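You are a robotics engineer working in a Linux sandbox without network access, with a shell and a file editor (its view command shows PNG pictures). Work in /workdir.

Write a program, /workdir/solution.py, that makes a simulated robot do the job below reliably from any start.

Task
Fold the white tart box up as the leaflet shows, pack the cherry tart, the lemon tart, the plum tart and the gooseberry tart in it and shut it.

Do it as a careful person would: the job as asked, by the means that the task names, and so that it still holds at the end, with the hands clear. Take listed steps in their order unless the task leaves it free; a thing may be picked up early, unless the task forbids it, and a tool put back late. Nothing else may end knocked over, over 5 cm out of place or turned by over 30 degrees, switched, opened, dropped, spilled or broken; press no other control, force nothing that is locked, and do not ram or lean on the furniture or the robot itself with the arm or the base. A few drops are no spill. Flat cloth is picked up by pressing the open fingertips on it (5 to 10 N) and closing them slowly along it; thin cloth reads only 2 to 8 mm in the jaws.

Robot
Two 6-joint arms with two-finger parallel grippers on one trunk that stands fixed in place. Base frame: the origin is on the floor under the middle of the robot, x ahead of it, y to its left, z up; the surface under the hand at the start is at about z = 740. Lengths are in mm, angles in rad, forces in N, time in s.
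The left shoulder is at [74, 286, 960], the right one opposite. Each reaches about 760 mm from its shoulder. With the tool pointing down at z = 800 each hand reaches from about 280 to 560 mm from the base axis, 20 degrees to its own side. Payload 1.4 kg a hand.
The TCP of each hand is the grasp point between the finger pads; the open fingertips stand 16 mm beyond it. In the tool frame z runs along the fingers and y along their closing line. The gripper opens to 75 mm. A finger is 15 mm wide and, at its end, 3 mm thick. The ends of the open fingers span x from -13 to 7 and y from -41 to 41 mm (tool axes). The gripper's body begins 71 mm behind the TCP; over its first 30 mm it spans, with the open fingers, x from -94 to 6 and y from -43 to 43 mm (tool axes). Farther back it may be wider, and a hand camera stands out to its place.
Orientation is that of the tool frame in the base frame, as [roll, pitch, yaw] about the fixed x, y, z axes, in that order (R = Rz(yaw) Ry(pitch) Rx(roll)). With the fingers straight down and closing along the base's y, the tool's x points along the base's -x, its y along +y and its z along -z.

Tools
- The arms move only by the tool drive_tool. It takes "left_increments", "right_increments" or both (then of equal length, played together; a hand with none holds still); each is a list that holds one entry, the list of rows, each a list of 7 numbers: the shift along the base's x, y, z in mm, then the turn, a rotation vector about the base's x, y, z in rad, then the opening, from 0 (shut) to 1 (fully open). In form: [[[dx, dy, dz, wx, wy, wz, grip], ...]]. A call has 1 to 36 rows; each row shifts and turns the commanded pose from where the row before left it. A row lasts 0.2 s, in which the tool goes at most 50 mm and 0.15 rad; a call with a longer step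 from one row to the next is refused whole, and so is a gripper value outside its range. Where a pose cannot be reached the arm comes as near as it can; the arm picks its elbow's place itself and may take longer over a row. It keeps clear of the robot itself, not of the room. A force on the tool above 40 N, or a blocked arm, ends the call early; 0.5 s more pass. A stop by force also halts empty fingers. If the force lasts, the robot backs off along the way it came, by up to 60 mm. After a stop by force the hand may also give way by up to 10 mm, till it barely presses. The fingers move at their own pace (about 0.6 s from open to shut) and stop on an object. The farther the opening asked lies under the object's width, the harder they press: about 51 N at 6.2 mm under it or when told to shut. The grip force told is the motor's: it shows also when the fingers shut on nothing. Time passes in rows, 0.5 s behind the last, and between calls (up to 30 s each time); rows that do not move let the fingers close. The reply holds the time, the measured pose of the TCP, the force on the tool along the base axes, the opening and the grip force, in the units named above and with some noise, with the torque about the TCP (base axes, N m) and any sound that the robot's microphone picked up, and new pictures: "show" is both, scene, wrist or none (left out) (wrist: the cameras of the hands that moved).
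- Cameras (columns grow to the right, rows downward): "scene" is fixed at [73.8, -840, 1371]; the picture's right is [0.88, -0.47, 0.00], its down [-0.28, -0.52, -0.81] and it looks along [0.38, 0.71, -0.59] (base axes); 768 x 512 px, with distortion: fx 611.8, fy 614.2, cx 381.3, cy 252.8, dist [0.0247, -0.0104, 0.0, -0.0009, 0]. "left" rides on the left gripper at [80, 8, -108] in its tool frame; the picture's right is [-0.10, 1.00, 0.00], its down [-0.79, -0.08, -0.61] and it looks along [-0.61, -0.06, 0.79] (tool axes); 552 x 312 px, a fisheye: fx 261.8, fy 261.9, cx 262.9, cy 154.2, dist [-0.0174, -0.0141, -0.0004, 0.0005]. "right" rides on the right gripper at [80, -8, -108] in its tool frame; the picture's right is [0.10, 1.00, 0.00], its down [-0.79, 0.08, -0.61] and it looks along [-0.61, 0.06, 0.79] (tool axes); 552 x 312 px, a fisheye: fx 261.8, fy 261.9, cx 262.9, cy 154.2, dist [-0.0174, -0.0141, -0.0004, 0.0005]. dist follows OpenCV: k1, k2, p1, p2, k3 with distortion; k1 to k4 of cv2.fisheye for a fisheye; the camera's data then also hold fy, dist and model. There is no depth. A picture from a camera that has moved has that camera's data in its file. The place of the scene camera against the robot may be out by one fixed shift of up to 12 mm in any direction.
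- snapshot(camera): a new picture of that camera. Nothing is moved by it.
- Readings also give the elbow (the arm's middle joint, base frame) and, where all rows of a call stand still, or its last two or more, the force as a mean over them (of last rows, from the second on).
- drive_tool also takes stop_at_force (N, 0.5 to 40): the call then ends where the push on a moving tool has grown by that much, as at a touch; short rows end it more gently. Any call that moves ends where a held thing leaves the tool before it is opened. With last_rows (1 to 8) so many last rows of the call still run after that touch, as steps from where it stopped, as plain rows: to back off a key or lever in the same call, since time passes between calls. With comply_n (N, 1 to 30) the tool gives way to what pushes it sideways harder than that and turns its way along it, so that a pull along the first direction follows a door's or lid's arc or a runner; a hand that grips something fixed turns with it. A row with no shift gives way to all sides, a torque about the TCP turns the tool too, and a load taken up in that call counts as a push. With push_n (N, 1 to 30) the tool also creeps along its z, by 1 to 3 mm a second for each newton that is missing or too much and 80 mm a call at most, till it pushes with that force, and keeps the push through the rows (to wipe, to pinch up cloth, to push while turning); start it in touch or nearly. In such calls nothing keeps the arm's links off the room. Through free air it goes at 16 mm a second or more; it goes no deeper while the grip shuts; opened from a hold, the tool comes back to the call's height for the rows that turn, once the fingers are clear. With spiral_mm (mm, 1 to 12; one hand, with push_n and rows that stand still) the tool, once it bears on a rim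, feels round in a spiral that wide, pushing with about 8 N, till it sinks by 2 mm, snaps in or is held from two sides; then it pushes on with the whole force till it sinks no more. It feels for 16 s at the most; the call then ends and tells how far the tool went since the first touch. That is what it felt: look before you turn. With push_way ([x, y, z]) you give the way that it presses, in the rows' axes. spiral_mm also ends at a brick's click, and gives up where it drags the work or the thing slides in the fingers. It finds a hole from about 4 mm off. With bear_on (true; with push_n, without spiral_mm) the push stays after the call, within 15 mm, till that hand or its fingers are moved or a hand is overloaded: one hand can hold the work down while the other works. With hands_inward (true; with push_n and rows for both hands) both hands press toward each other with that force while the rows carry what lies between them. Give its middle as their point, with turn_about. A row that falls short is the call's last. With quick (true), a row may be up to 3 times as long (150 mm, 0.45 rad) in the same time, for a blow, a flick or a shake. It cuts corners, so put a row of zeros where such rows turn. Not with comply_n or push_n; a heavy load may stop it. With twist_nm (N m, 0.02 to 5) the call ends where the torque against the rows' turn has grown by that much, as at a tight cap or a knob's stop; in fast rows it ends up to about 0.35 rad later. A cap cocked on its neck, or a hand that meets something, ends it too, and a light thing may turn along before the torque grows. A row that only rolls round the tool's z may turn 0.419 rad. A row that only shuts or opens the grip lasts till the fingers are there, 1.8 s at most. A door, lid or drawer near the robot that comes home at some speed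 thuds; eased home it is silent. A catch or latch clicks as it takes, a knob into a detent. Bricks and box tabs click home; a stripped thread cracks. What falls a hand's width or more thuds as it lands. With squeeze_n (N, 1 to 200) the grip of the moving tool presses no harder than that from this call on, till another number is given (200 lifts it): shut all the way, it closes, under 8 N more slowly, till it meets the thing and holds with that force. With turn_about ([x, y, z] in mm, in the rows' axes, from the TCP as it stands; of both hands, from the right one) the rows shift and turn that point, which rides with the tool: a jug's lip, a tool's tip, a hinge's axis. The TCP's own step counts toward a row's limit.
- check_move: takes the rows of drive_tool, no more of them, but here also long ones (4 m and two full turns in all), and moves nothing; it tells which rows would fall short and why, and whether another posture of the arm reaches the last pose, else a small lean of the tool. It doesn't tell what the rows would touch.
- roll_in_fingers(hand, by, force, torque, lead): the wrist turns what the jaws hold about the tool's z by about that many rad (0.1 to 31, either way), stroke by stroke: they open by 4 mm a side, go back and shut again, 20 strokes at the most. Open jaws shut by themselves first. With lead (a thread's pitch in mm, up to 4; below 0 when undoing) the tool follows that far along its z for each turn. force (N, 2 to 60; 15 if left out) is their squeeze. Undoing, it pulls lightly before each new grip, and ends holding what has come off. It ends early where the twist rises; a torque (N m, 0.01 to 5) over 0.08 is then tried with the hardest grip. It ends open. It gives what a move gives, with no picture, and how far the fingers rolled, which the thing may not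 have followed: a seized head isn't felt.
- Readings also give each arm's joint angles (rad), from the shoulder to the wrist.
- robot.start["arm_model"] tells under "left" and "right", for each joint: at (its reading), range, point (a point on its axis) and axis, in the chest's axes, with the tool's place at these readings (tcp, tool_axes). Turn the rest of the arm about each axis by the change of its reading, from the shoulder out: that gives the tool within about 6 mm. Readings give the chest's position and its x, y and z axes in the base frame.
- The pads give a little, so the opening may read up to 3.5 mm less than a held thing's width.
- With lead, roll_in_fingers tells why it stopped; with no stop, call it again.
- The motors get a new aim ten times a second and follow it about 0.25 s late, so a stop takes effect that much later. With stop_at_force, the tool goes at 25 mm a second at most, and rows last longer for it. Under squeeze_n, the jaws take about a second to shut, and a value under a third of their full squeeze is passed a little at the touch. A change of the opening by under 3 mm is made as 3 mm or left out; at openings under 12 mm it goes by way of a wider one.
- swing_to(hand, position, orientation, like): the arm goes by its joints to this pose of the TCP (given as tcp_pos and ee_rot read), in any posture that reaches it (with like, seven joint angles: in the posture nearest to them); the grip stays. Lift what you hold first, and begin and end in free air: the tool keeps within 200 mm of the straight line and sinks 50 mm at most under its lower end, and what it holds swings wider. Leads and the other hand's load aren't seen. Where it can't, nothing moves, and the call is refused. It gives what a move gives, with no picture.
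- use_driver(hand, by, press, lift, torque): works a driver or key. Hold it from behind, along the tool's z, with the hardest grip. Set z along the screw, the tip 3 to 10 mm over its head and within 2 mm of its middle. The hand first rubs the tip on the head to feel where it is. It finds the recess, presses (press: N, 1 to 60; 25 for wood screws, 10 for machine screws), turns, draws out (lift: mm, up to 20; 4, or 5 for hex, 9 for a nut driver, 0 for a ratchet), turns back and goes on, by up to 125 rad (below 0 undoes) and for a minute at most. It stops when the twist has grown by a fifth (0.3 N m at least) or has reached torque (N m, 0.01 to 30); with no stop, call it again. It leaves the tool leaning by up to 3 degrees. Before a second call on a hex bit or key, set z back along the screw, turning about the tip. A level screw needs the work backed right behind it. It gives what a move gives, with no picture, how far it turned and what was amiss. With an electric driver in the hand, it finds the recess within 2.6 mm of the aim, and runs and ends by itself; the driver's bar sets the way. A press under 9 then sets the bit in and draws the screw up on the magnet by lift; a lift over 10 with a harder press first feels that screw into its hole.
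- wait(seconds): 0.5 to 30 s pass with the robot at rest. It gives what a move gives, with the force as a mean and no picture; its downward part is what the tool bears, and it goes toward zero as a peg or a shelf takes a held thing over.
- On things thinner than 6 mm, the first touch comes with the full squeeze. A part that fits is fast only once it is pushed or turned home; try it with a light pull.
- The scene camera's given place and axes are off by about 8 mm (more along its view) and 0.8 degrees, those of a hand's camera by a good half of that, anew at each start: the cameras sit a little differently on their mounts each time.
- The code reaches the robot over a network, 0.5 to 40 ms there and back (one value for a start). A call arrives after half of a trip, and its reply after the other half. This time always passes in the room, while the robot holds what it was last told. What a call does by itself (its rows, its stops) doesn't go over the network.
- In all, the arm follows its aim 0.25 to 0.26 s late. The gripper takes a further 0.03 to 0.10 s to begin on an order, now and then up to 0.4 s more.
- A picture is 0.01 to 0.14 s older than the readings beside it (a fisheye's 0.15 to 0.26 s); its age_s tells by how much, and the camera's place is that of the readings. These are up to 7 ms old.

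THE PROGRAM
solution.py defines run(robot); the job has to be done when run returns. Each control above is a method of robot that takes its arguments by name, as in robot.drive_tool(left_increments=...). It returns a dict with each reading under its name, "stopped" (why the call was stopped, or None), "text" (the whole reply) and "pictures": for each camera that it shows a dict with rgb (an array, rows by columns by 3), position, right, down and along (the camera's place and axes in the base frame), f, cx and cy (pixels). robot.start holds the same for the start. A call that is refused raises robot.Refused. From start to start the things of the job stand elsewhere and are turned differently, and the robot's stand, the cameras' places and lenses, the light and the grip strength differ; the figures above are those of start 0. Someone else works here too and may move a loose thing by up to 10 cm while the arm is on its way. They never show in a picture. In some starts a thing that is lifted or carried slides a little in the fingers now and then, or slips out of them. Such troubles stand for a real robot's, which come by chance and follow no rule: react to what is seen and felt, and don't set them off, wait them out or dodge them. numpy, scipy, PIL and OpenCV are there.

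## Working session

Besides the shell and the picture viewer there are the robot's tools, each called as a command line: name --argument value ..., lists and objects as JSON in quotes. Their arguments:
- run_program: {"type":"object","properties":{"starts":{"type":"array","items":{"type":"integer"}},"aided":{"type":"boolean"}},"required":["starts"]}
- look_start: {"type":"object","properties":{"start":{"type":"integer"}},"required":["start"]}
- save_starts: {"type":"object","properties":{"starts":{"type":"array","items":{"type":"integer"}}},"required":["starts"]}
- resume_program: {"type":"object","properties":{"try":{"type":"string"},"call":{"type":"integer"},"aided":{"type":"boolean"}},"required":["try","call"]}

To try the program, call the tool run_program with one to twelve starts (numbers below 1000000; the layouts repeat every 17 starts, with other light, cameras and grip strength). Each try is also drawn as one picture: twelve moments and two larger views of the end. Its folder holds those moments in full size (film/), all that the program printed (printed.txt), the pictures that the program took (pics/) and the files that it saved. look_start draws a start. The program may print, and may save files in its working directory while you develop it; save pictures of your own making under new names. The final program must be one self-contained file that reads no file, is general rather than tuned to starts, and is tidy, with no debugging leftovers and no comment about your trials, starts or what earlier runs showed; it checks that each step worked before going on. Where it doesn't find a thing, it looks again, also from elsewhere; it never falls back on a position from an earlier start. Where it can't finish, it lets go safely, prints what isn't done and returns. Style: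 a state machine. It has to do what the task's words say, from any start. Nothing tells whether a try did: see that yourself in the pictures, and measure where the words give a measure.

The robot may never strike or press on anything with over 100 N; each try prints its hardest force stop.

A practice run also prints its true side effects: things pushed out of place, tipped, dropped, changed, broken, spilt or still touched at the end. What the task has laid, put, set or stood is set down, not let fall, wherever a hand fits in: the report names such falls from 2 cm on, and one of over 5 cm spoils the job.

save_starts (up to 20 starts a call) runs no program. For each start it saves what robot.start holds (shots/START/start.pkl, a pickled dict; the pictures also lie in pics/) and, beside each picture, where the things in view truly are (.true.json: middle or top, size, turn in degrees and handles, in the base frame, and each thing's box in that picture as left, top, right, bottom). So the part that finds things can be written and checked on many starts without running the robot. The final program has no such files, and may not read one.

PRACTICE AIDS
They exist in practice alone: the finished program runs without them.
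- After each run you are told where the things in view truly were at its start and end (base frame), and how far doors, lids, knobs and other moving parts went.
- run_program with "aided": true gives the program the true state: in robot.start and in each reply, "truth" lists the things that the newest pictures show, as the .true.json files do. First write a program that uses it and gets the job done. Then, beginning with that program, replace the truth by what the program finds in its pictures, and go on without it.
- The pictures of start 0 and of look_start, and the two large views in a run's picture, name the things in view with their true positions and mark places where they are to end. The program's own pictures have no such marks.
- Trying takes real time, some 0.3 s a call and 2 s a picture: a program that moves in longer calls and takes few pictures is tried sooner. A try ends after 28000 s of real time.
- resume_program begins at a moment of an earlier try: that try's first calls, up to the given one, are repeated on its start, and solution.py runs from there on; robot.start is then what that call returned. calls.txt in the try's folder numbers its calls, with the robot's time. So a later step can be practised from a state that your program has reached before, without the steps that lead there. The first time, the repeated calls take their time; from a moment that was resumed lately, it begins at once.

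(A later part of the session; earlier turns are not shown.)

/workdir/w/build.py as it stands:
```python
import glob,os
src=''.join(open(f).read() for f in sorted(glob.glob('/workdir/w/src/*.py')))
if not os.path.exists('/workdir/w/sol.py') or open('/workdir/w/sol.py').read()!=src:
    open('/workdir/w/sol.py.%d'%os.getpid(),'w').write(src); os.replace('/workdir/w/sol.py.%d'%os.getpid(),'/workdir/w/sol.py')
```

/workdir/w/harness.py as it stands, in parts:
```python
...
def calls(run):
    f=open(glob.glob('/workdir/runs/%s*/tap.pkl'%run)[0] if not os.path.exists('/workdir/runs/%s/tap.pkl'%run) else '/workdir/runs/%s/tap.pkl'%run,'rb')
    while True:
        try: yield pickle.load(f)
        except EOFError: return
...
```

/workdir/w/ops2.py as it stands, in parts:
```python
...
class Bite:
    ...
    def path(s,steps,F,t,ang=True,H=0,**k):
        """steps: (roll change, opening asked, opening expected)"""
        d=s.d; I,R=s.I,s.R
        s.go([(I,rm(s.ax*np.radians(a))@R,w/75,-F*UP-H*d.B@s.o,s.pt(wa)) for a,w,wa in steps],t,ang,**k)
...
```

```bash
cd /workdir/w; cat harness.py | head -120; cat lg.py; cat x4.py; ls /workdir/runs/092_start21/
```

```text
import sys,os,pickle,time,copy,glob,traceback
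sys.path.insert(0,'/workdir/w'); exec(open('/workdir/w/build.py').read())
import sol
from sol import *
np.set_printoptions(suppress=True,precision=1,linewidth=220)
SH={'right side':'near side','left side':'far side','right front ear':'near front ear','left front ear':'far front ear','right back ear':'near back ear','left back ear':'far back ear','front wall':'front','wall top':'rim','inner wall':'inner','back wall':'back','lid':'lid','right lid wing':'near wing','left lid wing':'far wing','lid flap':'flap'}
AB={n:''.join(w[0] for w in n.split()).upper() if ' ' in n else n[:2] for n in PANELS}
LOG=[None]
def log(*a,**k):
    if LOG[0]: print(*a,**k,file=LOG[0],flush=True)
    else: print(*a,**k)
class Tap:
    mute=()
    def __init__(s,robot,n=0):
        s.robot=robot; s.start=robot.start; s.Refused=robot.Refused; s.n=n; s.T={}; s.fresh=set(); s.fake=type(robot).__name__=='Fake'; s.t=0
        s.f=open('tap.pkl','wb'); s.note('start',{},robot.start)
        if not s.fake: LOG[0]=open('log.txt','w')
    def note(s,name,k,r):
        if r.get('truth'): s.fresh=set()
        for t in r.get('truth') or []:
            n=t['name'].replace('white tart box','').strip() or 'box'; n=SH.get(n,n); s.T[n]=t; s.fresh.add(n)
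        pickle.dump((s.n,name,k,{a:b for a,b in r.items() if a!='pictures'}),s.f); s.f.flush(); s.r=r; s.t=r.get('t',s.t)
        ex=[l for l in r.get('text','').split('\n') if l and not l.startswith(('t:','left_','right_','chest','left joints','right joints','pictures','stops so far','stopped in'))]
        if name=='drive_tool' and (ex or r.get('stopped')): log('    #%d >>'%s.n,r.get('stopped') or '',' | '.join(ex)[:200])
    def __getattr__(s,name):
        f=getattr(s.robot,name)
        def call(**k):
            s.n+=1; r=f(**k); s.note(name,k,r); return r
        return call
    def true(s,box=None,tol=0):
        b=s.T.get('box'); o=''
        if b:
            y=(b['yaw'])%360-180; c=np.array(b['centre'][:2])-turn(Z,y)[:2,1]*1.8
            o='(%.0f %.0f y%d%s)'%(*c,y,' tilt%d'%b['tilt'] if b['tilt'] else '')
        if box is not None: o+=' d(%+.0f %+.0f %+.1f)'%(*(box.origin[:2]-c),box.yaw-y) if b else ' est(%.0f %.0f %.1f)'%(*box.origin[:2],box.yaw)
        last=s.__dict__.setdefault('shown',{})
        for n in list(PANELS)[1:]:
            t=s.T[n]['now'] if n in s.fresh else None; e=box[n] if box is not None else t or 0
            if abs(e-last.get(n,(0,0))[0])>3 or t is not None and (abs(t-last.get(n,(0,0))[1])>3 or abs(t-e)>5) or tol<0 and abs(e)>2:
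                o+=' %s=%s'%(AB[n],'?' if t is None else '%.0f'%t)+('/%.0f'%e if box is not None else '')+('!' if t is not None and abs(t-e)>7 else ''); last[n]=e,e if t is None else t
        return o
    def peek(s,box=None,tag=''):
        s.snapshot(camera='scene'); log('    #%d %s'%(s.n,tag),s.true(box))
def save(job,tap):
    if tap.fake: return
    job.robot=None; pickle.dump(job,open('ck_%d.pkl'%tap.n,'wb')); job.robot=tap
def ck(run,n): return pickle.load(open(glob.glob('/workdir/runs/%s*/ck_%d.pkl'%(run,n))[0],'rb'))
def load(run,n,robot):
    job=ck(run,n); job.robot=Tap(robot,n); job.box.tap=None
    if job.robot.fake: robot.adopt(job)
    TAP[0]=job.robot; return job
def fresh(robot):
    TAP[0]=Tap(robot); return Job(TAP[0])
TAP=[None]
def calls(run):
    f=open(glob.glob('/workdir/runs/%s*/tap.pkl'%run)[0] if not os.path.exists('/workdir/runs/%s/tap.pkl'%run) else '/workdir/runs/%s/tap.pkl'%run,'rb')
    while True:
        try: yield pickle.load(f)
        except EOFError: return
def wrap(cls,name):
    def deco(f):
        old=getattr(cls,name); setattr(cls,name,lambda s,*a,**k:f(old,s,*a,**k))
    return deco
@wrap(Rig,'view')
def _(old,j,hand):
    v=old(j,hand); t=j.robot
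    if not t.fake: pickle.dump((t.n,hand,j.box,t.r['pictures'][hand],dict(t.T),set(t.fresh)),open('look_%d.pkl'%t.n,'wb'))
    return v
SHARES=[]
@wrap(Tracker,'trial')
def _(old,b,*a):
    r=old(b,*a); SHARES.append(r[0]); return r
@wrap(Tracker,'see_carton')
def _(old,b,hand,view,*a):
    SHARES.clear(); r=old(b,hand,view,*a)
    if TAP[0]: log('    #%d %s %s%s'%(TAP[0].n,hand[0],'q' if r else 'FAIL','/'.join('%.2f'%x for x in SHARES)),TAP[0].true(b))
    return r
@wrap(Worker,'accept')
def _(old,j,options,enough):
    seen=[]
    def spy():
        for g in options: g=list(g); seen.extend(g); yield g
    try: r=old(j,spy(),enough)
    except Upset: log('    NO PLAN'); raise
    fmt=lambda p:'%s%s'%(getattr(p,'name',''),tuple(round(x) if isinstance(x,float) else x for x in p.variant))
    log('    room %.0f'%max(x[0] for x in seen),*[fmt(p).replace("'","").replace(', ',',') for p in (r if isinstance(r,tuple) else [r])]); return r
def tarts(j):
    T=j.robot.T; o=''
    for n,f in j.table.feet().items():
        t=T.get(n+' tart'); o+=' %s%s'%(n[0].upper() if n in j.table.packed else n[0],'(%.0f %.0f)'%tuple(f[:2]))
        if t and n+' tart' in j.robot.fresh:
            o+='d(%+.0f %+.0f)'%tuple(f[:2]-t['centre'][:2])+(' tilt%d'%t['tilt'] if t['tilt'] else '')
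            if j.in_carton(f) and 'box' in T: o+='in(%.0f %.0f z%.0f)'%tuple((vec(*t['centre'])-T['box']['centre'])@turn(Z,T['box']['yaw']-180)+(0,1.8,0))
    return o
for nm in ('find_tarts','spot_tart','count_packed'):
    @wrap(Worker,nm)
    def _(old,j,*a,nm=nm,**k):
        try: return old(j,*a,**k)
        finally: log('    #%d %s'%(j.robot.n,nm),tarts(j))
@wrap(Folder,'grip_point')
def _(old,j,hand,view):
    r=old(j,hand,view); log('    grip',r,'w%.1f'%j.arms[hand].opening); return r
STOP=[99]
@wrap(Job,'advance')
def _(old,j):
    if j.stage>=STOP[0]: raise Trouble('dev stop')
    save(j,j.robot); log('#%d t%.0f %s'%(j.robot.n,j.robot.t,j.next_state()[0]))
    if j.stage==1 and not j.tries['raise a side']: log('    goal',j.goal,'edge',j.table.near_edge(),'in way',j.in_the_way(j.goal))
    old(j)
@wrap(Worker,'withdraw')
def _(old,j):
    e=sys.exc_info()
    if e[0]: log('    UPSET in',' < '.join(f.name for f in traceback.extract_tb(e[2])[::-1][:4]))
    old(j)
def finish(j):
    t=j.robot; save(j,t)
    if not t.fake:
        j.park('right'); j.go({'left':j.lookout('left',*j.box.at(0,70,0)[:2],-30,5)}); t.snapshot(camera='left'); log('END #%d t%.0f'%(t.n,t.t),t.true(j.box,-1)); j.park('left')
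def start_no(): return int(os.getcwd().split('start')[-1])
def angles(t,cams=('left',),tag=''):
import sys,glob,re,itertools
AB={'find the things':'find','raise a side':'S1','raise the far side':'FS','raise the near side':'NS','crease the inner wall':'in','raise the front wall':'fr','lock the front wall':'lock','fold the far wing':'FW','fold the near wing':'NW','fold the flap':'fl','crease the back wall':'ba','raise the lid':'lid','pack the tarts':'pack','shut the lid':'shut','press the lid home':'press','bring the carton within reach':'MOVE','find the carton again':'REFIND','put the tart down':'PUT','find the tarts':'TARTS'}
verbose='-v' in sys.argv
for a in [a for a in sys.argv[1:] if a[0]!='-']:
  for d in sorted(glob.glob('/workdir/runs/%s*'%a.replace('s','_start')) if 's' not in a else glob.glob('/workdir/runs/'+a.replace('s','_start')),key=lambda d:int(d.split('start')[1])):
    L=open(d+'/log.txt').read().split('\n'); st=[]; odd=[]; cur=''; q=[]
    for l in L:
        m=re.match(r'#(\d+) t(\d+) (.*)',l)
        if m: cur=AB.get(m[3],'ear'); st.append((cur,m[1])); continue
        m=re.search(r' q([\d./]+)',l)
        if m: q.append(max(map(float,m[1].split('/'))))
        if re.search(r'FAIL|UPSET|NO PLAN|\d!|>>|tilt',l) and 'click' not in l and not l.startswith('END'):
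            l=re.sub(r'; the commanded pose is now the measured one|stopped in |\(hand on something outside\)','',l.strip()); l=re.sub(r'\(-?\d+ -?\d+ y-?\d+\) ','',l); odd.append('   [%s] %s'%(cur,l[:130]))
    g=[(k,list(v)) for k,v in itertools.groupby(st,key=lambda x:x[0])]
    print(d.split('/')[-1],' '.join('%s%s'%(k,'*%d'%len(v) if len(v)>1 else '') for k,v in g)[:420],'minq',min(q or [0]))
    lim=40 if verbose else 6
    print('\n'.join(odd[:lim]+(['   ... %d more'%(len(odd)-lim)] if len(odd)>lim else []))) if odd else 0
    cp=[l for l in L if 'count_packed' in l][-1:]
    if cp: print('   ',re.findall(r'([A-Za-z])\([^)]*\)d\([^)]*\)in(\([^)]*\))',cp[0]))
    try: print('   ',open(d+'/printed.txt').read().strip()[-300:].split('Not done')[0][-200:])
    except: pass
from harness import *
a=sys.argv[1:]; h=a[3]
for n,name,k,r in calls(a[0].replace('s','_start')):
    if int(a[1])<=n<=int(a[2]) and 't' in r:
        T={t['name'].replace('white tart box','').strip() or 'box':t for t in r.get('truth') or []}; T={SH.get(k_,k_):t for k_,t in T.items()}
        b=T.get('box')
        print(n,name[:5],len(k.get(h+'_increments',[[]])[0]),'t%.0f'%r['t'],np.round(r[h+'_tcp_pos']),'w%.0f g%.0f F%s'%(r[h+'_opening'],r[h+'_grip_force'],np.round(r[h+'_force'])),b and (np.round(b['centre']).tolist(),round(b['yaw']),b['tilt']),' '.join('%s=%.0f'%(AB[x],T[x]['now']) if x in AB else '%s%s'%(x[0],np.round(T[x]['centre']).tolist()) for x in [y.replace('_',' ') for y in a[4:]] if x in T),r.get('heard') or '',(r.get('stopped') or '')[:60])
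calls.txt
ck_0.pkl
ck_1010.pkl
ck_102.pkl
ck_1052.pkl
ck_1094.pkl
ck_112.pkl
ck_1136.pkl
ck_1178.pkl
ck_122.pkl
ck_1220.pkl
ck_1221.pkl
ck_129.pkl
ck_139.pkl
ck_149.pkl
ck_159.pkl
ck_167.pkl
ck_177.pkl
ck_185.pkl
ck_192.pkl
ck_203.pkl
ck_213.pkl
ck_215.pkl
ck_248.pkl
ck_279.pkl
ck_297.pkl
ck_309.pkl
ck_319.pkl
ck_330.pkl
ck_341.pkl
ck_343.pkl
ck_356.pkl
ck_358.pkl
ck_382.pkl
ck_406.pkl
ck_433.pkl
ck_457.pkl
ck_473.pkl
ck_481.pkl
ck_491.pkl
ck_493.pkl
ck_51.pkl
ck_523.pkl
ck_590.pkl
ck_60.pkl
ck_605.pkl
ck_619.pkl
ck_630.pkl
ck_632.pkl
ck_643.pkl
ck_652.pkl
ck_663.pkl
ck_665.pkl
ck_677.pkl
ck_687.pkl
ck_696.pkl
ck_698.pkl
ck_72.pkl
ck_724.pkl
ck_751.pkl
ck_782.pkl
ck_815.pkl
ck_82.pkl
ck_839.pkl
ck_884.pkl
ck_92.pkl
ck_926.pkl
ck_968.pkl
film
film.png
log.txt
look_1001.pkl
look_1002.pkl
look_1006.pkl
look_1007.pkl
look_1014.pkl
look_1018.pkl
look_1019.pkl
look_1023.pkl
look_1024.pkl
look_1028.pkl
look_1029.pkl
look_1033.pkl
look_1034.pkl
look_1038.pkl
look_1039.pkl
look_104.pkl
look_1043.pkl
look_1044.pkl
look_1048.pkl
look_1049.pkl
look_1056.pkl
look_1060.pkl
look_1061.pkl
look_1065.pkl
look_1066.pkl
look_1070.pkl
look_1071.pkl
look_1075.pkl
look_1076.pkl
look_1080.pkl
look_1081.pkl
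look_1085.pkl
look_1086.pkl
look_1090.pkl
look_1091.pkl
look_1098.pkl
look_1102.pkl
look_1103.pkl
look_1107.pkl
look_1108.pkl
look_1112.pkl
look_1113.pkl
look_1117.pkl
look_1118.pkl
look_1122.pkl
look_1123.pkl
look_1127.pkl
look_1128.pkl
look_1132.pkl
look_1133.pkl
look_114.pkl
look_1140.pkl
look_1144.pkl
look_1145.pkl
look_1149.pkl
look_1150.pkl
look_1154.pkl
look_1155.pkl
look_1159.pkl
look_1160.pkl
look_1164.pkl
look_1165.pkl
look_1169.pkl
look_1170.pkl
look_1174.pkl
look_1175.pkl
look_1182.pkl
look_1186.pkl
look_1187.pkl
look_1191.pkl
look_1192.pkl
look_1196.pkl
look_1197.pkl
look_1201.pkl
look_1202.pkl
look_1206.pkl
look_1207.pkl
look_1211.pkl
look_1212.pkl
look_1216.pkl
look_1217.pkl
look_124.pkl
look_13.pkl
look_131.pkl
look_141.pkl
look_151.pkl
look_161.pkl
look_169.pkl
look_17.pkl
look_179.pkl
look_187.pkl
look_196.pkl
look_205.pkl
look_215.pkl
look_222.pkl
look_224.pkl
look_235.pkl
look_24.pkl
look_248.pkl
look_252.pkl
look_257.pkl
look_266.pkl
look_279.pkl
look_28.pkl
look_286.pkl
look_297.pkl
look_301.pkl
look_311.pkl
look_32.pkl
look_321.pkl
look_33.pkl
look_332.pkl
look_343.pkl
look_347.pkl
look_358.pkl
look_362.pkl
look_37.pkl
look_372.pkl
look_38.pkl
look_382.pkl
look_389.pkl
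look_396.pkl
look_4.pkl
look_406.pkl
look_413.pkl
look_42.pkl
look_423.pkl
look_43.pkl
look_433.pkl
look_440.pkl
look_450.pkl
look_457.pkl
look_464.pkl
look_47.pkl
look_475.pkl
look_48.pkl
look_483.pkl
look_493.pkl
look_5.pkl
look_500.pkl
look_507.pkl
look_523.pkl
look_530.pkl
look_540.pkl
look_55.pkl
look_590.pkl
look_597.pkl
look_607.pkl
look_621.pkl
look_632.pkl
look_636.pkl
look_64.pkl
look_645.pkl
look_654.pkl
look_665.pkl
look_669.pkl
look_679.pkl
look_689.pkl
look_698.pkl
look_705.pkl
look_715.pkl
look_724.pkl
look_731.pkl
look_74.pkl
look_751.pkl
look_755.pkl
look_769.pkl
look_782.pkl
look_786.pkl
look_791.pkl
look_802.pkl
look_815.pkl
look_822.pkl
look_827.pkl
look_84.pkl
look_846.pkl
look_850.pkl
look_851.pkl
look_855.pkl
look_856.pkl
look_860.pkl
look_861.pkl
look_865.pkl
look_866.pkl
look_870.pkl
look_871.pkl
look_875.pkl
look_876.pkl
look_880.pkl
look_881.pkl
look_888.pkl
look_892.pkl
look_893.pkl
look_897.pkl
look_898.pkl
look_902.pkl
look_903.pkl
look_907.pkl
look_908.pkl
look_912.pkl
look_913.pkl
look_917.pkl
look_918.pkl
look_922.pkl
look_923.pkl
look_930.pkl
look_934.pkl
look_935.pkl
look_939.pkl
look_94.pkl
look_940.pkl
look_944.pkl
look_945.pkl
look_949.pkl
look_950.pkl
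look_954.pkl
look_955.pkl
look_959.pkl
look_960.pkl
look_964.pkl
look_965.pkl
look_972.pkl
look_976.pkl
look_977.pkl
look_981.pkl
look_982.pkl
look_986.pkl
look_987.pkl
look_991.pkl
look_992.pkl
look_996.pkl
look_997.pkl
pics
printed.txt
solution.py
tap.pkl
```

```bash
cd /workdir/w; python lg.py 092 | cut -c1-1500
```

```text
092_start18 find S1*5 MOVE*2 REFIND FS*6 NS*2 ear*4 in*5 fr lock FW*6 NW*13 fl*5 ba lid pack*4 shut press*2 minq 0.51
   [S1] #84 l q0.74 d(-8 +6 +1.1) NS=26/38!
   [MOVE] #142 l FAIL0.33 d(-4 +5 +1.0)
   [MOVE] #142 l FAIL0.31 d(-4 -15 -3.0)
   [MOVE] UPSET in look < move_carton < advance
   [FS] #165 l q0.67 d(-7 +7 +0.7) FS=4/22!
   [lock] #448 >> row 2 (left hand): the held thing left the tool
   ... 27 more
    [('C', '(-33 -39 z12)'), ('L', '(34 -38 z12)'), ('P', '(34 26 z12)'), ('G', '(-25 23 z12)')]
    The box is folded, packed and shut.
092_start21 find S1*18 MOVE*3 FS*5 NS*2 ear*4 in*4 fr lock FW*4 NW*4 fl*4 ba lid pack*3 TARTS*10 minq 0.57
   [in] #493 l q0.74 d(+6 -8 -2.2) ri=1/8 in=83/75!
   [fr] #523 l q0.69/0.68/0.29 d(+4 -7 -1.8) fr=29/29 ri=-1/7! in=66/56!
   [lock] #530 r q0.64 d(+7 -6 -1.6) ri=-1/7! in=66/56!
   [lock] #540 l q0.74 d(+7 -9 -1.6) ri=-1/7! in=66/56! NS=91/92
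   [lock] #566 >> row 1 (left hand): the held thing left the tool
   [lock] #577 >> row 4 (left hand): the held thing left the tool
   ... 30 more
    [('L', '(35 25 z12)')]
    Stopped: could not find the tarts. 
092_start26 find S1*5 MOVE*2 REFIND MOVE FS*7 NS*2 ear*4 in*7 fr lock FW*5 NW*8 fl*6 ba lid pack*4 shut REFIND shut press*2 minq 0.35
   [MOVE] #126 l FAIL0.43 d(+15 +5 +2.2)
   [MOVE] #126 l FAIL0.48 d(+6 +2 +2.2)
   [MOVE] UPSET in look < move_carton < advance
   [FS] #190 >> row 23 (left hand): the arm was blocked 
   [lock] #475 >> row 1 (left hand): the held thing left the tool
   [lock] #476 >> row 1 (left hand): the held thing left the tool
   ... 27 more
    [('C', '(37 -43 z12)'), ('L', '(34 22 z12)'), ('P', '(-33 -42 z12)'), ('G', '(-37 24 z12)')]
    The box is folded, packed and shut.
092_start28 find S1*4 MOVE FS*5 NS*3 ear*4 in*5 MOVE fr lock FW*5 NW*2 REFIND minq 0.52
   [FS] #120 >> row 13 (left hand): the held thing left the tool
   [FS] #134 >> row 24 (left hand): the arm was blocked 
   [fr] #368 l q0.62/0.62/0.26 d(+7 +6 +1.3) fr=28/28 ri=-0/6 in=62/54!
   [lock] #375 r q0.71 d(+7 +7 +1.3) ri=-0/6 in=62/53!
   [lock] #385 l q0.59 (371 0 y-1 tilt3) d(+7 +6 +1.3) ri=-0/6 in=62/54! NS=92/90
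   [FW] #457 >> row 22 (right hand): the arm was blocked 
   ... 10 more
    Stopped: the carton is not to be seen. 
092_start31 find S1*4 MOVE*2 FS*5 NS ear*4 in*5 fr MOVE REFIND lock FW*7 NW*4 fl*5 ba lid pack*4 TARTS*10 minq 0.53
   [MOVE] #384 l FAIL0.46 d(-3 -6 +0.0)
   [MOVE] #384 l FAIL0.46 d(-3 -16 +0.0)
   [MOVE] UPSET in look < move_carton < advance
   [lock] #427 >> row 2 (left hand): the held thing left the tool
   [lock] #431 >> row 4 (left hand): the held thing left the tool
   [FW] #491 >> row 22 (right hand): the arm was blocked
   ... 5 more
    [('C', '(-31 -39 z12)'), ('L', '(-34 26 z12)'), ('G', '(36 -35 z12)')]
    Stopped: could not find the tarts. 
092_start37 find S1*4 MOVE*2 FS*4 NS ear*4 in*9 MOVE fr lock FW*4 NW*5 fl*5 ba lid pack*4 shut press*2 minq 0.55
   [S1] #71 >> row 13 (right hand): the held thing left the tool
   [lock] #411 r q0.74 d(+2 +15 +2.1) ri=-1/6 in=67/60!
   [lock] #420 l q0.74 d(+3 +14 +2.0) ri=-1/6 in=67/60! NS=91/92
   [lock] #442 >> row 3 (left hand): the held thing left the tool
   [lock] #444 >> row 3 (left hand): the held thing left the tool
   [FW] #479 >> row 14 (right hand): the arm was blocked 
   ... 5 more
    [('C', '(-31 -37 z12)'), ('L', '(29 25 z12)'), ('P', '(34 -38 z12)'), ('G', '(-36 24 z12)')]
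    The box is folded, packed and shut.
092_start39 find S1*7 MOVE*3 FS*6 NS*2 ear*4 in*7 MOVE REFIND fr lock FW*6 NW*4 fl*5 ba lid pack*4 shut press*2 minq 0.59
   [S1] #89 l q0.77 d(+2 +14 +2.5) NS=24/33!
   [S1] #100 l FAIL0.19 d(-31 +14 +1.5) NS=35/74!
   [S1] UPSET in look < crease < advance
   [FS] #215 >> row 23 (right hand): the arm was blocked
   [MOVE] #431 l FAIL0.49 d(-2 +10 +2.0)
   [MOVE] #431 l FAIL0.49 d(+8 -10 +2.0)
   ... 3 more
    [('C', '(-35 29 z12)'), ('L', '(-28 -34 z12)'), ('P', '(29 21 z12)'), ('G', '(30 -34 z12)')]
    The box is folded, packed and shut.
092_start41 find S1*5 MOVE*2 FS*5 NS*3 ear*4 in*5 fr lock FW*6 NW*4 fl*5 ba lid pack*4 shut press*2 minq 0.54
   [lock] #428 >> row 3 (left hand): the held thing left the tool
   [lock] #439 l q0.86 d(+3 -7 -1.3) fr=89/89 ri=88/81! in=91/99! FS=89/89
   [FW] #483 >> row 22 (right hand): the arm was blocked 
   [fl] #537 r q0.81 d(+5 -6 -0.8) ri=88/80!
   [fl] #547 r q0.83 d(+3 -5 -0.5) ri=88/79! fl=15/15 FW=92/90
   [fl] #557 r q0.85 d(+3 -4 -0.4) ri=88/79! fl=36/37
   ... 21 more
    [('C', '(30 -36 z12)'), ('L', '(37 25 z12)'), ('P', '(-30 -39 z12)'), ('G', '(-31 23 z12)')]
    The box is folded, packed and shut.
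092_start44 find S1*5 MOVE FS*5 NS ear*4 in*4 fr lock FW*5 NW*4 fl*5 ba lid MOVE REFIND MOVE pack*2 TARTS pack TARTS pack*5 TARTS pack TARTS pack TARTS pack TARTS pack TARTS pack TARTS pack TARTS pack TARTS minq 0.48
   [FS] #133 >> row 13 (right hand): the held thing left the tool
   [lock] #356 l FAIL0.39 d(-11 +17 +2.7) FS=92/90
   [lock] #382 >> row 4 (left hand): the held thing left the tool
   [FW] #429 >> row 22 (right hand): the arm was blocked
   [lid] #557 >>  the left forearm leant on something, up to 5 N
   [lid] #559 >>  the left forearm leant on something, up to 5 N
   ... 15 more
    [('c', '(42 29 z12)'), ('L', '(-30 24 z12)'), ('P', '(-33 -41 z12)'), ('G', '(31 -39 z12)')]
    Stopped: could not find the tarts. 
092_start46 find S1*6 MOVE*2 TARTS MOVE FS*6 NS ear*4 in*5 fr lock FW*6 NW*11 fl*4 ba lid pack*5 shut press*2 minq 0.52
   [MOVE] UPSET in spot_tart < _ < <lambda> < move_tart
   [lock] #440 >> row 1 (left hand): the held thing left the tool
   [lock] #444 >> row 4 (left hand): the held thing left the tool
   [FW] #487 >> row 22 (right hand): the arm was blocked
   [FW] #501 >> row 20 (right hand): the arm was blocked 
   [fl] #642 r q0.81 d(-8 +0 +0.9) ri=86/79! fl=47/48 FFE=?/87
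   ... 4 more
    [('C', '(29 24 z12)'), ('L', '(-29 22 z12)'), ('P', '(-32 -39 z12)'), ('G', '(32 -32 z12)')]
    The box is folded, packed and shut.
092_start48 find S1*5 MOVE*2 FS*5 NS ear*4 in*7 MOVE fr lock FW*5 NW*5 fl*5 ba lid pack*4 shut press*2 minq 0.5
   [FS] #164 >> row 13 (left hand): the held thing left the tool
   [in] #327 l q0.79 d(-3 -6 -0.7) ri=0/3 in=15/6!
   [lock] #420 l q0.72 d(-2 -5 -0.2) ri=2/7 in=63/56! NS=91/92
   [lock] #451 l q0.81 d(-2 -5 -0.6) fr=89/89 ri=88/81 in=91/99! FS=89/89
   [NW] #500 r q0.80 d(-1 -6 +0.0) in=91/99!
   [NW] #510 r q0.80 d(-1 -6 -0.2) in=91/99!
   ... 28 more
    [('C', '(-35 -39 z12)'), ('L', '(-31 27 z12)'), ('P', '(36 23 z12)'), ('G', '(30 -35 z12)')]
    The box is folded, packed and shut.
092_start50 find S1*4 MOVE*2 FS*4 NS*2 ear*4 in*5 MOVE fr lock FW*4 NW*5 fl*6 ba lid pack*5 shut press*2 minq 0.52
   [lock] #421 l q0.84 d(-2 -9 -1.3) fr=89/89 ri=88/81 in=91/99! FS=89/89
   [NW] #460 r q0.80 d(+0 -12 -0.8) in=92/99!
   [fl] #512 r q0.85 d(-1 -10 -1.3) ri=88/81! fl=15/16
   [fl] #522 r q0.88 d(+0 -11 -1.4) ri=88/80! fl=37/38
   [fl] #532 r q0.88 d(+1 -11 -1.5) ri=88/79! fl=41/41
   [fl] #542 r q0.90 d(+1 -11 -1.4) ri=88/79! fl=32/33
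   ... 4 more
    [('C', '(35 23 z12)'), ('L', '(32 -41 z12)'), ('P', '(-30 -39 z12)'), ('G', '(-36 31 z12)')]
    The box is folded, packed and shut.
```

```bash
cd /workdir/w; cat > x8.py <<'E'
from harness import *
for d in sorted(glob.glob('/workdir/runs/087*')+glob.glob('/workdir/runs/092*')):
    run=os.path.basename(d); ep=None; out=[]
    C=list(calls(run))
    for i,(n,name,k,r) in enumerate(C):
        if name!='drive_tool': continue
        if k.get('squeeze_n')==4 and ep is None:
            h='left' if 'left_increments' in k else 'right'; ep=[h,n,r['t'],[]]
        if ep:
            h=ep[0]; ep[3].append((r[h+'_opening'],r[h+'_grip_force'],r[h+'_tcp_pos'][2],r.get('stopped'),r['t'],n))
            if k.get('squeeze_n')==200 or r.get('stopped'):
                w=[x[0] for x in ep[3] if x[1]>2]; g=[x[1] for x in ep[3] if x[1]>2]
                out.append('%s#%d w%.1f-%.1f g%.1f %s'%(h[0],ep[1],w[0] if w else 0,min(w or [0]),np.mean(g or [0]),('SLIP n%d dt%.1f z%.0f %s'%(n,r['t']-ep[2],r[h+'_tcp_pos'][2],r['stopped'][:30])) if r.get('stopped') else '')); ep=None
    print(run,' | '.join(out))
E
python x8.py
```

```text
087_start17 r#583 w43.9-43.9 g5.6  | l#621 w44.7-44.7 g4.5  | r#660 w46.6-46.6 g2.8  | l#697 w45.1-45.1 g3.7 
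087_start19 r#111 w44.8-44.4 g4.9  | r#142 w46.8-46.8 g3.1  | l#757 w46.4-46.4 g3.1  | l#793 w46.4-46.4 g2.7  | r#839 w45.6-45.6 g3.9  | r#879 w46.8-46.8 g2.8 
087_start20 r#96 w43.2-43.2 g4.5  | r#611 w45.0-45.0 g2.8  | l#648 w44.1-44.1 g3.8  | r#683 w45.3-41.4 g5.4  | l#722 w45.3-45.3 g2.6 SLIP n724 dt2.8 z851 stopped in row 2 (left hand):  | l#755 w45.3-45.3 g3.0 
087_start22 r#119 w44.2-44.2 g4.7  | r#678 w45.5-45.2 g3.0  | l#715 w46.2-46.2 g2.9  | l#751 w45.2-45.2 g3.5  | l#787 w44.2-44.2 g4.7  | l#820 w46.0-46.0 g3.0  | l#854 w45.8-45.8 g2.8  | l#887 w45.0-45.0 g3.6  | l#919 w45.2-45.2 g3.0  | l#953 w45.8-45.8 g2.8  | l#989 w44.8-44.8 g3.7  | l#1017 w45.5-45.2 g3.1  | l#1053 w45.0-45.0 g3.3  | l#1089 w45.8-45.8 g2.7  | l#1125 w45.8-45.8 g2.7  | l#1160 w45.8-45.5 g2.9  | l#1193 w49.2-46.5 g2.6  | l#1229 w45.5-45.5 g3.0  | l#1263 w44.8-44.8 g3.5  | l#1298 w45.0-45.0 g3.4  | l#1334 w44.8-44.8 g3.6  | l#1370 w45.0-45.0 g3.5  | l#1403 w45.0-45.0 g3.5  | l#1438 w51.5-51.5 g2.6  | l#1471 w45.0-45.0 g3.5 
087_start23 r#110 w46.8-45.6 g3.4  | l#741 w44.3-44.3 g4.2  | r#780 w42.5-42.5 g6.4  | r#818 w46.5-46.5 g2.8  | l#853 w45.3-45.3 g3.2 
087_start24 r#102 w73.0-42.7 g4.5 
087_start25 l#111 w43.7-43.7 g6.0  | r#142 w46.4-46.4 g3.3  | l#703 w44.5-44.5 g5.0  | r#742 w44.5-44.5 g5.0  | r#782 w46.4-46.4 g3.2  | l#821 w42.1-42.1 g7.6 
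087_start27 
087_start29 r#96 w41.5-41.5 g5.8  | r#127 w43.3-43.2 g4.7  | l#934 w44.8-44.8 g2.9  | r#971 w44.1-44.1 g3.0  | r#1013 w44.1-44.1 g4.0 SLIP n1016 dt8.1 z1015 stopped in row 19 (right hand) | r#1065 w44.2-44.1 g3.9  | r#1096 w45.3-45.3 g2.7  | l#1135 w43.2-43.2 g4.8 
087_start30 l#614 w45.4-45.4 g3.9  | r#661 w43.5-43.5 g5.6  | r#703 w44.3-44.3 g4.7  | l#742 w44.3-44.3 g4.8 
087_start32 r#567 w45.3-45.3 g3.9  | l#606 w45.3-45.3 g4.0  | l#648 w45.6-45.6 g4.2  | r#686 w45.3-45.3 g3.8 
087_start33 r#101 w45.2-45.2 g3.6  | r#627 w45.2-45.2 g3.6  | l#666 w44.4-44.4 g4.6  | r#704 w45.6-45.6 g3.3  | l#739 w45.2-45.2 g3.7 
092_start18 l#110 w41.2-41.2 g6.8  | l#754 w43.6-43.6 g5.6  | r#792 w45.4-45.4 g3.0  | l#831 w44.1-44.1 g3.5  | r#869 w45.4-45.4 g3.5 
092_start21 r#230 w45.8-45.8 g3.2  | r#261 w45.3-45.3 g4.1  | l#764 w45.5-45.5 g3.3  | l#797 w45.1-45.1 g3.5  | r#833 w44.2-44.2 g4.6 SLIP n836 dt6.3 z1012 stopped in row 10 (right hand)
092_start26 r#103 w44.0-44.0 g4.1  | r#738 w44.4-42.4 g5.7  | l#775 w43.6-43.2 g5.1  | r#813 w44.0-44.0 g3.7  | l#851 w44.0-44.0 g4.1 
092_start28 
092_start31 r#104 w45.4-45.4 g3.2  | r#653 w43.9-43.3 g5.3  | l#691 w43.1-43.1 g4.9  | l#727 w45.4-45.4 g3.1  | r#766 w45.0-45.0 g3.4 SLIP n769 dt5.1 z1024 stopped in row 6 (right hand):
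092_start37 r#100 w45.1-45.1 g3.1  | r#648 w45.1-45.1 g3.2  | l#685 w42.3-42.3 g5.2  | r#718 w45.1-45.1 g3.3  | l#757 w42.3-42.3 g6.4 
092_start39 r#138 w44.1-44.1 g4.0  | r#719 w43.1-40.3 g6.1  | l#757 w43.1-42.9 g5.1  | l#793 w43.1-43.1 g5.5  | r#828 w46.5-43.3 g4.4 
092_start41 r#111 w44.3-44.3 g4.8  | l#637 w45.4-45.4 g3.6  | r#673 w45.1-45.1 g3.5  | r#712 w44.8-44.8 g4.3  | l#747 w45.6-45.6 g3.2 
092_start44 r#611 w46.6-42.5 g5.5  | r#710 w43.3-43.3 g5.0  | l#749 w42.9-42.9 g5.8  | r#787 w45.5-45.5 g2.9  | l#826 w43.3-43.3 g5.3 
092_start46 r#115 w45.3-45.3 g3.3  | r#713 w45.3-45.3 g3.4  | r#741 w45.1-45.1 g3.5  | l#780 w44.4-44.4 g3.9  | r#819 w45.1-45.1 g3.4  | l#857 w45.3-45.3 g3.9 
092_start48 r#106 w44.9-44.9 g2.9  | r#650 w43.5-42.9 g4.9  | l#686 w44.9-44.9 g2.9  | l#719 w43.5-43.2 g4.4  | r#758 w42.9-42.9 g4.8 
092_start50 r#97 w43.5-43.5 g4.7  | r#622 w45.4-45.4 g2.8  | l#670 w44.5-44.3 g4.2  | r#705 w45.1-45.1 g3.1  | l#743 w45.4-45.3 g3.0 
```

```bash
cd /workdir/w; python x4.py 092s21 833 839 right plum_tart; python x4.py 092s31 766 772 right plum_tart; python x4.py 087s29 1013 1019 right plum_tart cherry_tart; python x4.py 087s20 722 727 left lemon_tart gooseberry_tart; grep -A12 '^#815' ../runs/092_start21/log.txt | cut -c1-220;  grep -A3 '#769' ../runs/092_start31/log.txt | cut -c1-220; python - <<'E'
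from harness import *
for run,n0,nm in (('092_start21',836,'plum'),('092_start31',769,'plum'),('087_start29',1016,''),('087_start20',724,'')):
    last={}
    seen=set()
    for n,name,k,r in calls(run):
        if n==n0: print(run,r['text'][:300].replace('\n',' | '), r.get('heard'))
        for t in r.get('truth') or []:
            if t['name'].endswith('tart'):
                if n>n0 and t['name'] not in seen and np.linalg.norm(np.array(last[t['name']]['centre'])-t['centre'])>10: print('  ',n,t['name'],last[t['name']]['centre'],'->',t['centre'],t['tilt'],t.get('size'))
                if n>n0: seen.add(t['name'])
                last[t['name']]=t
E
```

```text
833 drive 12 t1694 [ 478. -392.  759.] w44 g5 F[-0. -1.  1.] ([384.0, 22.0, 741.0], -174, 0) p[483.0, -390.0, 750.0]  
834 drive 3 t1695 [ 479. -393.  793.] w44 g4 F[-0.  0. -0.] ([384.0, 22.0, 741.0], -174, 0) p[483.0, -391.0, 783.0]  
835 drive 8 t1697 [ 478. -394. 1013.] w44 g5 F[-3.  1. -2.] ([384.0, 22.0, 741.0], -174, 0) p[483.0, -393.0, 1004.0]  
836 drive 21 t1700 [ 464. -175. 1012.] w28 g0 F[-1.  0. -1.] ([384.0, 22.0, 741.0], -174, 0) p[566.0, -464.0, 750.0] thud stopped in row 10 (right hand): the held thing left the tool
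837 drive 11 t1703 [338.  46. 882.] w0 g23 F[-0. -1. -1.] ([384.0, 22.0, 741.0], -174, 0) p[566.0, -464.0, 750.0]  
838 drive 4 t1705 [339.  48. 883.] w75 g0 F[ 0. -0. -1.] ([384.0, 22.0, 741.0], -174, 0) p[566.0, -464.0, 750.0]  
839 drive 1 t1705 [339.  48. 883.] w75 g0 F[-1. -1.  0.] ([384.0, 22.0, 741.0], -174, 0) p[566.0, -464.0, 750.0]  
766 drive 12 t1607 [ 391. -418.  763.] w45 g3 F[ 0.  0. -1.] ([386.0, 23.0, 741.0], 180, 0) p[393.0, -416.0, 750.0]  
767 drive 4 t1608 [ 390. -417.  796.] w45 g3 F[-0. -1.  0.] ([386.0, 23.0, 741.0], 180, 0) p[391.0, -416.0, 784.0]  
768 drive 8 t1611 [ 389. -416. 1016.] w45 g4 F[-0.  1. -1.] ([386.0, 23.0, 741.0], 180, 0) p[389.0, -415.0, 1004.0]  
769 drive 27 t1612 [ 441. -345. 1024.] w36 g0 F[-2. -1.  0.] ([386.0, 23.0, 741.0], 180, 0) p[350.0, -529.0, 772.0] thud stopped in row 6 (right hand): the held thing left the tool;
770 drive 15 t1616 [402.  38. 880.] w0 g0 F[-2. -2. -0.] ([386.0, 24.0, 741.0], -180, 0) p[285.0, -524.0, 750.0]  
771 drive 4 t1618 [402.  38. 880.] w75 g0 F[-1. -2. -1.] ([386.0, 24.0, 741.0], -180, 0) p[285.0, -524.0, 750.0]  
772 drive 1 t1619 [402.  38. 880.] w75 g0 F[-0. -0.  0.] ([386.0, 24.0, 741.0], -180, 0) p[285.0, -524.0, 750.0]  
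1013 drive 12 t1858 [ 400. -451.  760.] w44 g4 F[ 1. -1. -0.] ([399.0, 11.0, 741.0], 177, 0) p[369.0, 39.0, 753.0] c[340.0, 308.0, 750.0]  
1014 drive 4 t1860 [ 398. -451.  796.] w44 g4 F[-0.  0. -1.] ([399.0, 11.0, 741.0], 177, 0) p[369.0, 39.0, 753.0] c[340.0, 308.0, 750.0]  
1015 drive 8 t1862 [ 398. -450. 1017.] w44 g4 F[-1.  1. -1.] ([399.0, 11.0, 741.0], 177, 0) p[369.0, 39.0, 753.0] c[340.0, 308.0, 750.0]  
1016 drive 26 t1867 [ 460. -184. 1015.] w25 g0 F[2. 1. 2.] ([399.0, 11.0, 741.0], 177, 0) p[369.0, 39.0, 753.0] c[340.0, 308.0, 750.0] thud stopped in row 19 (right hand): the held thing left the tool
1017 drive 10 t1869 [432. -36. 882.] w0 g44 F[-1. -1. -0.] ([399.0, 11.0, 741.0], 177, 0) p[369.0, 39.0, 753.0] c[340.0, 308.0, 750.0]  
1018 drive 4 t1871 [433. -34. 882.] w75 g0 F[-0. -1.  0.] ([399.0, 11.0, 741.0], 177, 0) p[369.0, 39.0, 753.0] c[340.0, 308.0, 750.0]  
1019 drive 1 t1872 [433. -34. 882.] w75 g0 F[-0. -1. -1.] ([399.0, 11.0, 741.0], 177, 0) p[369.0, 39.0, 753.0] c[340.0, 308.0, 750.0]  
722 drive 12 t1459 [319. 276. 759.] w45 g3 F[0. 1. 2.] ([377.0, -27.0, 741.0], -179, 0) l[411.0, -6.0, 753.0] g[345.0, -5.0, 753.0]  
723 drive 3 t1460 [319. 276. 796.] w45 g3 F[-0. -0. -1.] ([377.0, -27.0, 741.0], -179, 0) l[411.0, -6.0, 753.0] g[345.0, -5.0, 753.0]  
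724 drive 2 t1462 [320. 277. 851.] w38 g0 F[-1.  1. -1.] ([377.0, -27.0, 741.0], -179, 0) l[411.0, -6.0, 753.0] g[345.0, -5.0, 753.0]  stopped in row 2 (left hand): the held thing left the tool; 
725 drive 27 t1468 [391. -56. 882.] w0 g21 F[-2.  2. -0.] ([377.0, -27.0, 741.0], -179, 0) l[411.0, -6.0, 753.0] g[345.0, -5.0, 753.0]  
726 drive 2 t1469 [391. -56. 883.] w0 g22 F[-1. -0. -0.] ([377.0, -27.0, 741.0], -179, 0) l[411.0, -6.0, 753.0] g[345.0, -5.0, 753.0]  
727 drive 4 t1470 [391. -56. 882.] w75 g0 F[-2.  1.  1.] ([377.0, -27.0, 741.0], -179, 0) l[411.0, -6.0, 753.0] g[345.0, -5.0, 753.0]  
#815 t1668 pack the tarts
    room 20 (plum,right,-14,5,75) (plum,right,-26,5,64)
    #822 spot_tart  c(395 472) g(382 -440)d(+1 -12) p(478 -404)d(-4 -13) L(426 39)d(+10 -10)in(35 25 z12)
    #827 spot_tart  c(395 472) g(382 -440)d(+1 -12) p(479 -404)d(-3 -12) L(426 39)d(+10 -10)in(35 25 z12)
    #836 >> stopped in row 10 (right hand): the held thing left the tool; the commanded pose is now the measured one heard: thud
    UPSET in check_grip < set_down < move_tart < pack
#839 t1705 find the tarts
    #846 l q0.60 (384 20 y6) d(+9 -8 -1.6) ri=89/83 in=91/100!
    #846 count_packed  c(395 472) g(382 -440)d(+1 -12) L(426 39)d(+10 -10)in(35 25 z12)
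    #884 find_tarts  c(400 470)d(+16 -6) g(375 -438)d(-6 -8) L(426 39)d(+10 -10)in(35 25 z12)
#884 t1763 find the tarts
    #888 l q0.62 (384 20 y6) d(+9 -8 -1.7) ri=89/83 in=91/100! li=?/10
    #888 count_packed  c(400 470)d(+16 -6) g(375 -438)d(-6 -8) L(426 39)d(+10 -10)in(35 25 z12)
    #769 >> stopped in row 6 (right hand): the held thing left the tool; the commanded pose is now the measured one heard: thud
    UPSET in check_grip < set_down < move_tart < pack
#772 t1619 find the tarts
    #779 l q0.65 (386 22 y0) d(-1 -3 -0.6)
092_start21 t: 1700.1 | left_tcp_pos: [269.1, 399.5, 973.6] | left_ee_rot: [-3.128, 0.128, 3.14] | left_force: [0.5, 0.7, 0.0] | left_torque: [0.02, 0.02, 0.0] | left_opening: 75.0 | left_grip_force: 0.0 | left_joint angles: [-0.414, -0.103, 0.0, 1.934, 1.201, 1.506, -0.414] | left_elbow: [52.9, 297.0, 1223.0] | right_tcp_pos: [ thud
092_start31 t: 1612.3 | left_tcp_pos: [287.1, 400.6, 974.1] | left_ee_rot: [-3.133, 0.18, 3.074] | left_force: [0.3, -0.1, 0.2] | left_torque: [-0.02, -0.02, 0.02] | left_opening: 75.0 | left_grip_force: 0.1 | left_joint angles: [-0.396, -0.087, 0.0, 1.915, 1.157, 1.484, -0.457] | left_elbow: [56.9, 298.9, 1222.9] | right_tcp_po thud
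   770 plum tart [350.0, -529.0, 772.0] -> [285.0, -524.0, 750.0] 180 [53.0, 53.0, 20.0]
087_start29 t: 1866.6 | left_tcp_pos: [297.6, 401.6, 972.7] | left_ee_rot: [3.124, 0.229, 3.105] | left_force: [0.1, 0.4, 0.2] | left_torque: [-0.01, -0.02, -0.01] | left_opening: 74.8 | left_grip_force: 0.0 | left_joint angles: [-0.386, -0.099, 0.0, 1.934, 1.091, 1.494, -0.412] | left_elbow: [54.0, 298.0, 1223.1] | right_tcp_po thud
087_start20 t: 1461.8 | left_tcp_pos: [319.6, 276.9, 850.9] | left_ee_rot: [-3.113, 0.379, 2.262] | left_force: [-0.6, 1.2, -0.8] | left_torque: [0.04, -0.03, -0.05] | left_opening: 37.5 | left_grip_force: 0.0 | left_joint angles: [0.017, -0.01, 0.0, 2.365, 0.555, 1.267, -0.833] | left_elbow: [77.2, 299.9, 1224.0] | right_tcp_po None
```

```bash
cd /workdir/w; grep -n "def gap" -A22 src/b_see.py; grep -n "def marks" -A10 src/b_see.py; sed -n 1,60p src/b_see.py | cut -c1-170; cat dry2.py
```

```text
335:    def gap(self, spheres, skipped):
336-        """The least distance from a hand's hull to the panels that stand up."""
337-        least = np.inf
338-        local = (spheres - self.origin) @ self.R
339-        for p, R, t in zip(PANELS.values(), *panel_frames(self.angles)):
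340-            if p.name not in skipped and (p.outline @ R[2] + t[2]).max() > 10:
341-                c = (local - t) @ R
342-                away = np.linalg.norm(c - c.clip(p.outline.min(0), p.outline.max(0)), axis=-1)
343-                least = min(least, (away - HULL_RADIUS + 10 * (HULL[:, 5] != 0)).min())
344-        return least
345-
346-    def expect(self, name, angle, doubt, between=None):
347-        i = ANGLES + INDEX[name]
348-        self.angles[INDEX[name]] = angle
349-        self.P[i] = self.P[:, i] = 0
350-        self.P[i, i] = doubt ** 2
351-        if between:
352-            self.ranges[name] = between
353-
354-    def loosen(self, shift=0.0, yaw=0.0, folds=0.0):
355-        self.P[BOX:, BOX:] += np.diag(np.r_[0, 0, np.radians(yaw), shift, shift, 0, [folds] * len(PANELS)] ** 2)
356-
357-    def camera_in_tool(self, hand):
325:    def marks(self):
326-        R, t = panel_frames(self.angles)
327-        return self.origin + (np.einsum('nij,nj->ni', R[OWNER], SPOT) + t[OWNER]) @ self.R.T
328-
329-    def moved(self, shift, twist):
330-        """The carton as it would lie after a shift and a twist."""
331-        twin = copy.copy(self)
332-        twin.origin, twin.R = self.origin + shift, turn(Z, twist) @ self.R
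333-        return twin
334-
335-    def gap(self, spheres, skipped):


# ---------------------------------------------------------------- the carton

CARD = 3.0


def mirrored(half):
    return half + [(-u, v) for u, v in half[::-1]]


def blank():
    """Each panel's parent, the way it points from its crease, and its outline in the flat blank.

    The carton's frame has its origin in the middle of the floor, u across it and v toward the front wall.
    """
    panels = {
        'floor': (None, (0, 0), mirrored([(81.5, -84.8), (81.5, 88.2)])),
        'front': ('floor', (0, 1), mirrored([(81, 88.2), (81, 139.2)])),
        'rim': ('front', (0, 1), mirrored([(80, 139.2), (80, 146.3)])),
        'inner': ('rim', (0, 1), mirrored([(79.5, 146.3), (77, 196.5), (61.5, 196.5), (60, 199.6),
                                           (29.5, 199.6), (28, 196.5)])),
        'back': ('floor', (0, -1), mirrored([(81, -84.8), (81, -135.8)])),
        'lid': ('back', (0, -1), mirrored([(77.5, -135.8), (77.5, -298.8)])),
        'flap': ('lid', (0, -1), mirrored([(73, -298.8), (61.3, -342.3)]))}
    for name, s in (('near', -1), ('far', 1)):
        side = name + ' side'
        for part, parent, out, outline in (
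                (' side', 'floor', (s, 0), [(81.5, 85), (133.6, 85), (133.6, -81.3), (81.5, -81.3)]),
                (' front ear', side, (0, 1), [(84, 85), (84, 145.5), (122.3, 145.5), (132, 126), (132, 85)]),
                (' back ear', side, (0, -1), [(84, -81.3), (84, -139.3), (122, -139.3), (131.7, -119), (131.7, -81.3)]),
                (' wing', 'lid', (s, 0), [(77.5, -292), (121.3, -275.3), (121.3, -189), (110, -168), (101, -156.5),
                                          (92, -147.5), (84, -143.3), (77.5, -141.5)])):
            panels[name + part] = parent, out, [(s * u, v) for u, v in outline]
    return panels


class Panel:
    def __init__(self, name, parent, out, outline):
        self.name, self.index, self.parent = name, INDEX[name], INDEX.get(parent)
        self.outline = np.c_[outline, np.zeros(len(outline))]
        self.out = vec(*out, 0)
        self.hinge = self.outline[0]
        self.axis = np.cross(self.out, Z)
        self.length = ((self.outline - self.hinge) @ self.out).max()
        self.chain = {self.index} | (PANELS[parent].chain if parent else set())

    def holds(self, spots):
        a = self.outline[:, None]
        b = np.roll(a, -1, 0)
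        u, v = spots[:, 0], spots[:, 1]
        cut = a[..., 0] + (v - a[..., 1]) * (b[..., 0] - a[..., 0]) / (b[..., 1] - a[..., 1] + 1e-12)
        return (((a[..., 1] > v) != (b[..., 1] > v)) & (u < cut)).sum(0) % 2 == 1


INDEX = {name: i for i, name in enumerate(blank())}
PANELS = {}
for _name, _spec in blank().items():
    PANELS[_name] = Panel(_name, *_spec)
FOLDS = list(PANELS.values())[1:]
import sys; sys.path.insert(0,'/workdir/w')
from harness import *
import json
os.chdir('/tmp')
class Fake:
    Refused=Exception
    def __init__(s,n):
        s.start=pickle.load(open(f'/workdir/shots/{n}/start.pkl','rb')); s.start['truth']=json.load(open(f'/workdir/shots/{n}/pics/000_scene.true.json'))['things']; s.start.update(stopped=None,text='')
        s.arms={h:Arm(h,s.start) for h in HANDS}; s.r=dict(s.start); s.worst={}; s.rows=0; s.calls=0
    def adopt(s,job):
        for h in HANDS: s.arms[h].command=job.arms[h].command
    def snapshot(s,camera): return {k:s.start[k] for k in ('pictures','truth')}
    def check_move(s,**k): return dict(s.r,text='fine')
    def wait(s,**k): return s.r
    def drive_tool(s,**k):
        s.calls+=1; s.r=dict(s.r); n=max(len(v[0]) for kk,v in k.items() if kk.endswith('increments')); s.rows+=n; assert n<=36
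        for i in range(n):
            for h,a in s.arms.items():
                if h+'_increments' in k:
                    r=np.array(k[h+'_increments'][0][i]); assert np.linalg.norm(r[:3])<=50 and np.linalg.norm(r[3:6])<=0.15,r
                    a.command=a.command[0]+r[:3],rot(r[3:6])@a.command[1]; a.opening=75*r[6]
                a.q,spare=a.inverse(*a.command); m=min((a.q-a.limits[:,0]).min(),(a.limits[:,1]-a.q).min())
                if spare<0 or m<0: s.flag('reach '+h,min(spare,m*200))
            H=[a.hull(a.q,a.opening) for a in s.arms.values()]; g=(np.linalg.norm(H[0][:,None]-H[1],axis=2)-HULL_RADIUS-HULL_RADIUS[:,None]).min()
            if g<8: s.flag('gap',g)
        for h,a in s.arms.items():
            q=np.zeros(7); q[JOINTS]=a.q; s.r.update({h+'_joint angles':q,h+'_tcp_pos':a.command[0],h+'_ee_rot':Rotation.from_matrix(a.command[1]).as_euler('xyz'),h+'_opening':a.opening})
        if s.worst: print('  !call',s.calls,{k:round(v) for k,v in s.worst.items()},[a.command[0].round().tolist() for a in s.arms.values()]); s.worst={}
        return s.r
    def flag(s,k,v): s.worst[k]=min(s.worst.get(k,99),v)
def things(j):
    T={}
    for c in ('scene','left','right'):
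        for t in json.load(open(f'/workdir/shots/{j.robot.robot.k}/pics/000_{c}.true.json'))['things']: T[t['name']]=t
    b=T['white tart box']; j.box.R=turn(Z,b['yaw']-180); j.box.origin=vec(*b['centre'][:2],740)-j.box.R[:,1]*1.8; j.carton_seen=True
    j.table.tarts={n:vec(*T[n+' tart']['centre'][:2],740) for n in FILLINGS}; c=j.table.cells
    j.table.seen[:]=True; j.table.bare[:]=(c[...,0]>min(b['centre'][0]-150,220))&(np.abs(c[...,1])<600)
    j.table.white[:]=(c[...,0]>b['centre'][0]+200)&(np.abs(c[...,1]-b['centre'][1]+70)<200); j.table.bare&=~j.table.white
    under=(cdist(c.reshape(-1,3),j.box.marks()).min(1)<30).reshape(c.shape[:2]); j.table.bare&=~under; j.table.seen&=~under
def look(j,hand):
    for n,(a,d) in (j.box.guesses or [{}])[0].items(): j.box.expect(n,a,d)
    for n in j.box.ranges:
        if j.box[n]>60 and n!='inner' and 'ear' not in n: j.box.expect(n,86 if 'wing' in n else 77 if 'side' in n else 58,1)
    if j.stage==len(STATES)-1 and j.box.guesses: j.box.expect('lid',92,1)
    j.box.ranges,j.box.guesses={},[]
def count(j,h,v):
    for n,f in list(j.table.tarts.items()):
        if j.in_carton(f): j.table.packed[n]=(j.table.tarts.pop(n)-j.box.origin)@j.box.R
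_ft=Worker.find_tarts
def ft(j,chart=False):
    for x,y,yaw,pitch in TABLE_LOOKOUTS: j.go({h:j.lookout(h,x,y*a.side,yaw,pitch) for h,a in j.arms.items()})
Worker.survey=lambda j,*a:things(j); Worker.look=look; Worker.find_tarts=ft; Worker.spot_tart=lambda *a:0; Worker.count_packed=count; Rig.view=lambda *a:None
Tracker.see_carton=lambda *a:True; Folder.grip_point=lambda *a:GRIP; Folder.check_grip=lambda *a:None; Arm.correct=lambda s:0
_f=Fake.__init__
def init(s,n): _f(s,n); s.k=n
Fake.__init__=init; Fake.Refused=KeyboardInterrupt
if __name__=='__main__':
    for n in sys.argv[1:] or [14]:
        f=Fake(int(n)); t=time.time(); j=fresh(f); j.work()
        print(n,'dry done',f.calls,'calls',f.rows,'rows %.0f s'%(time.time()-t))
```

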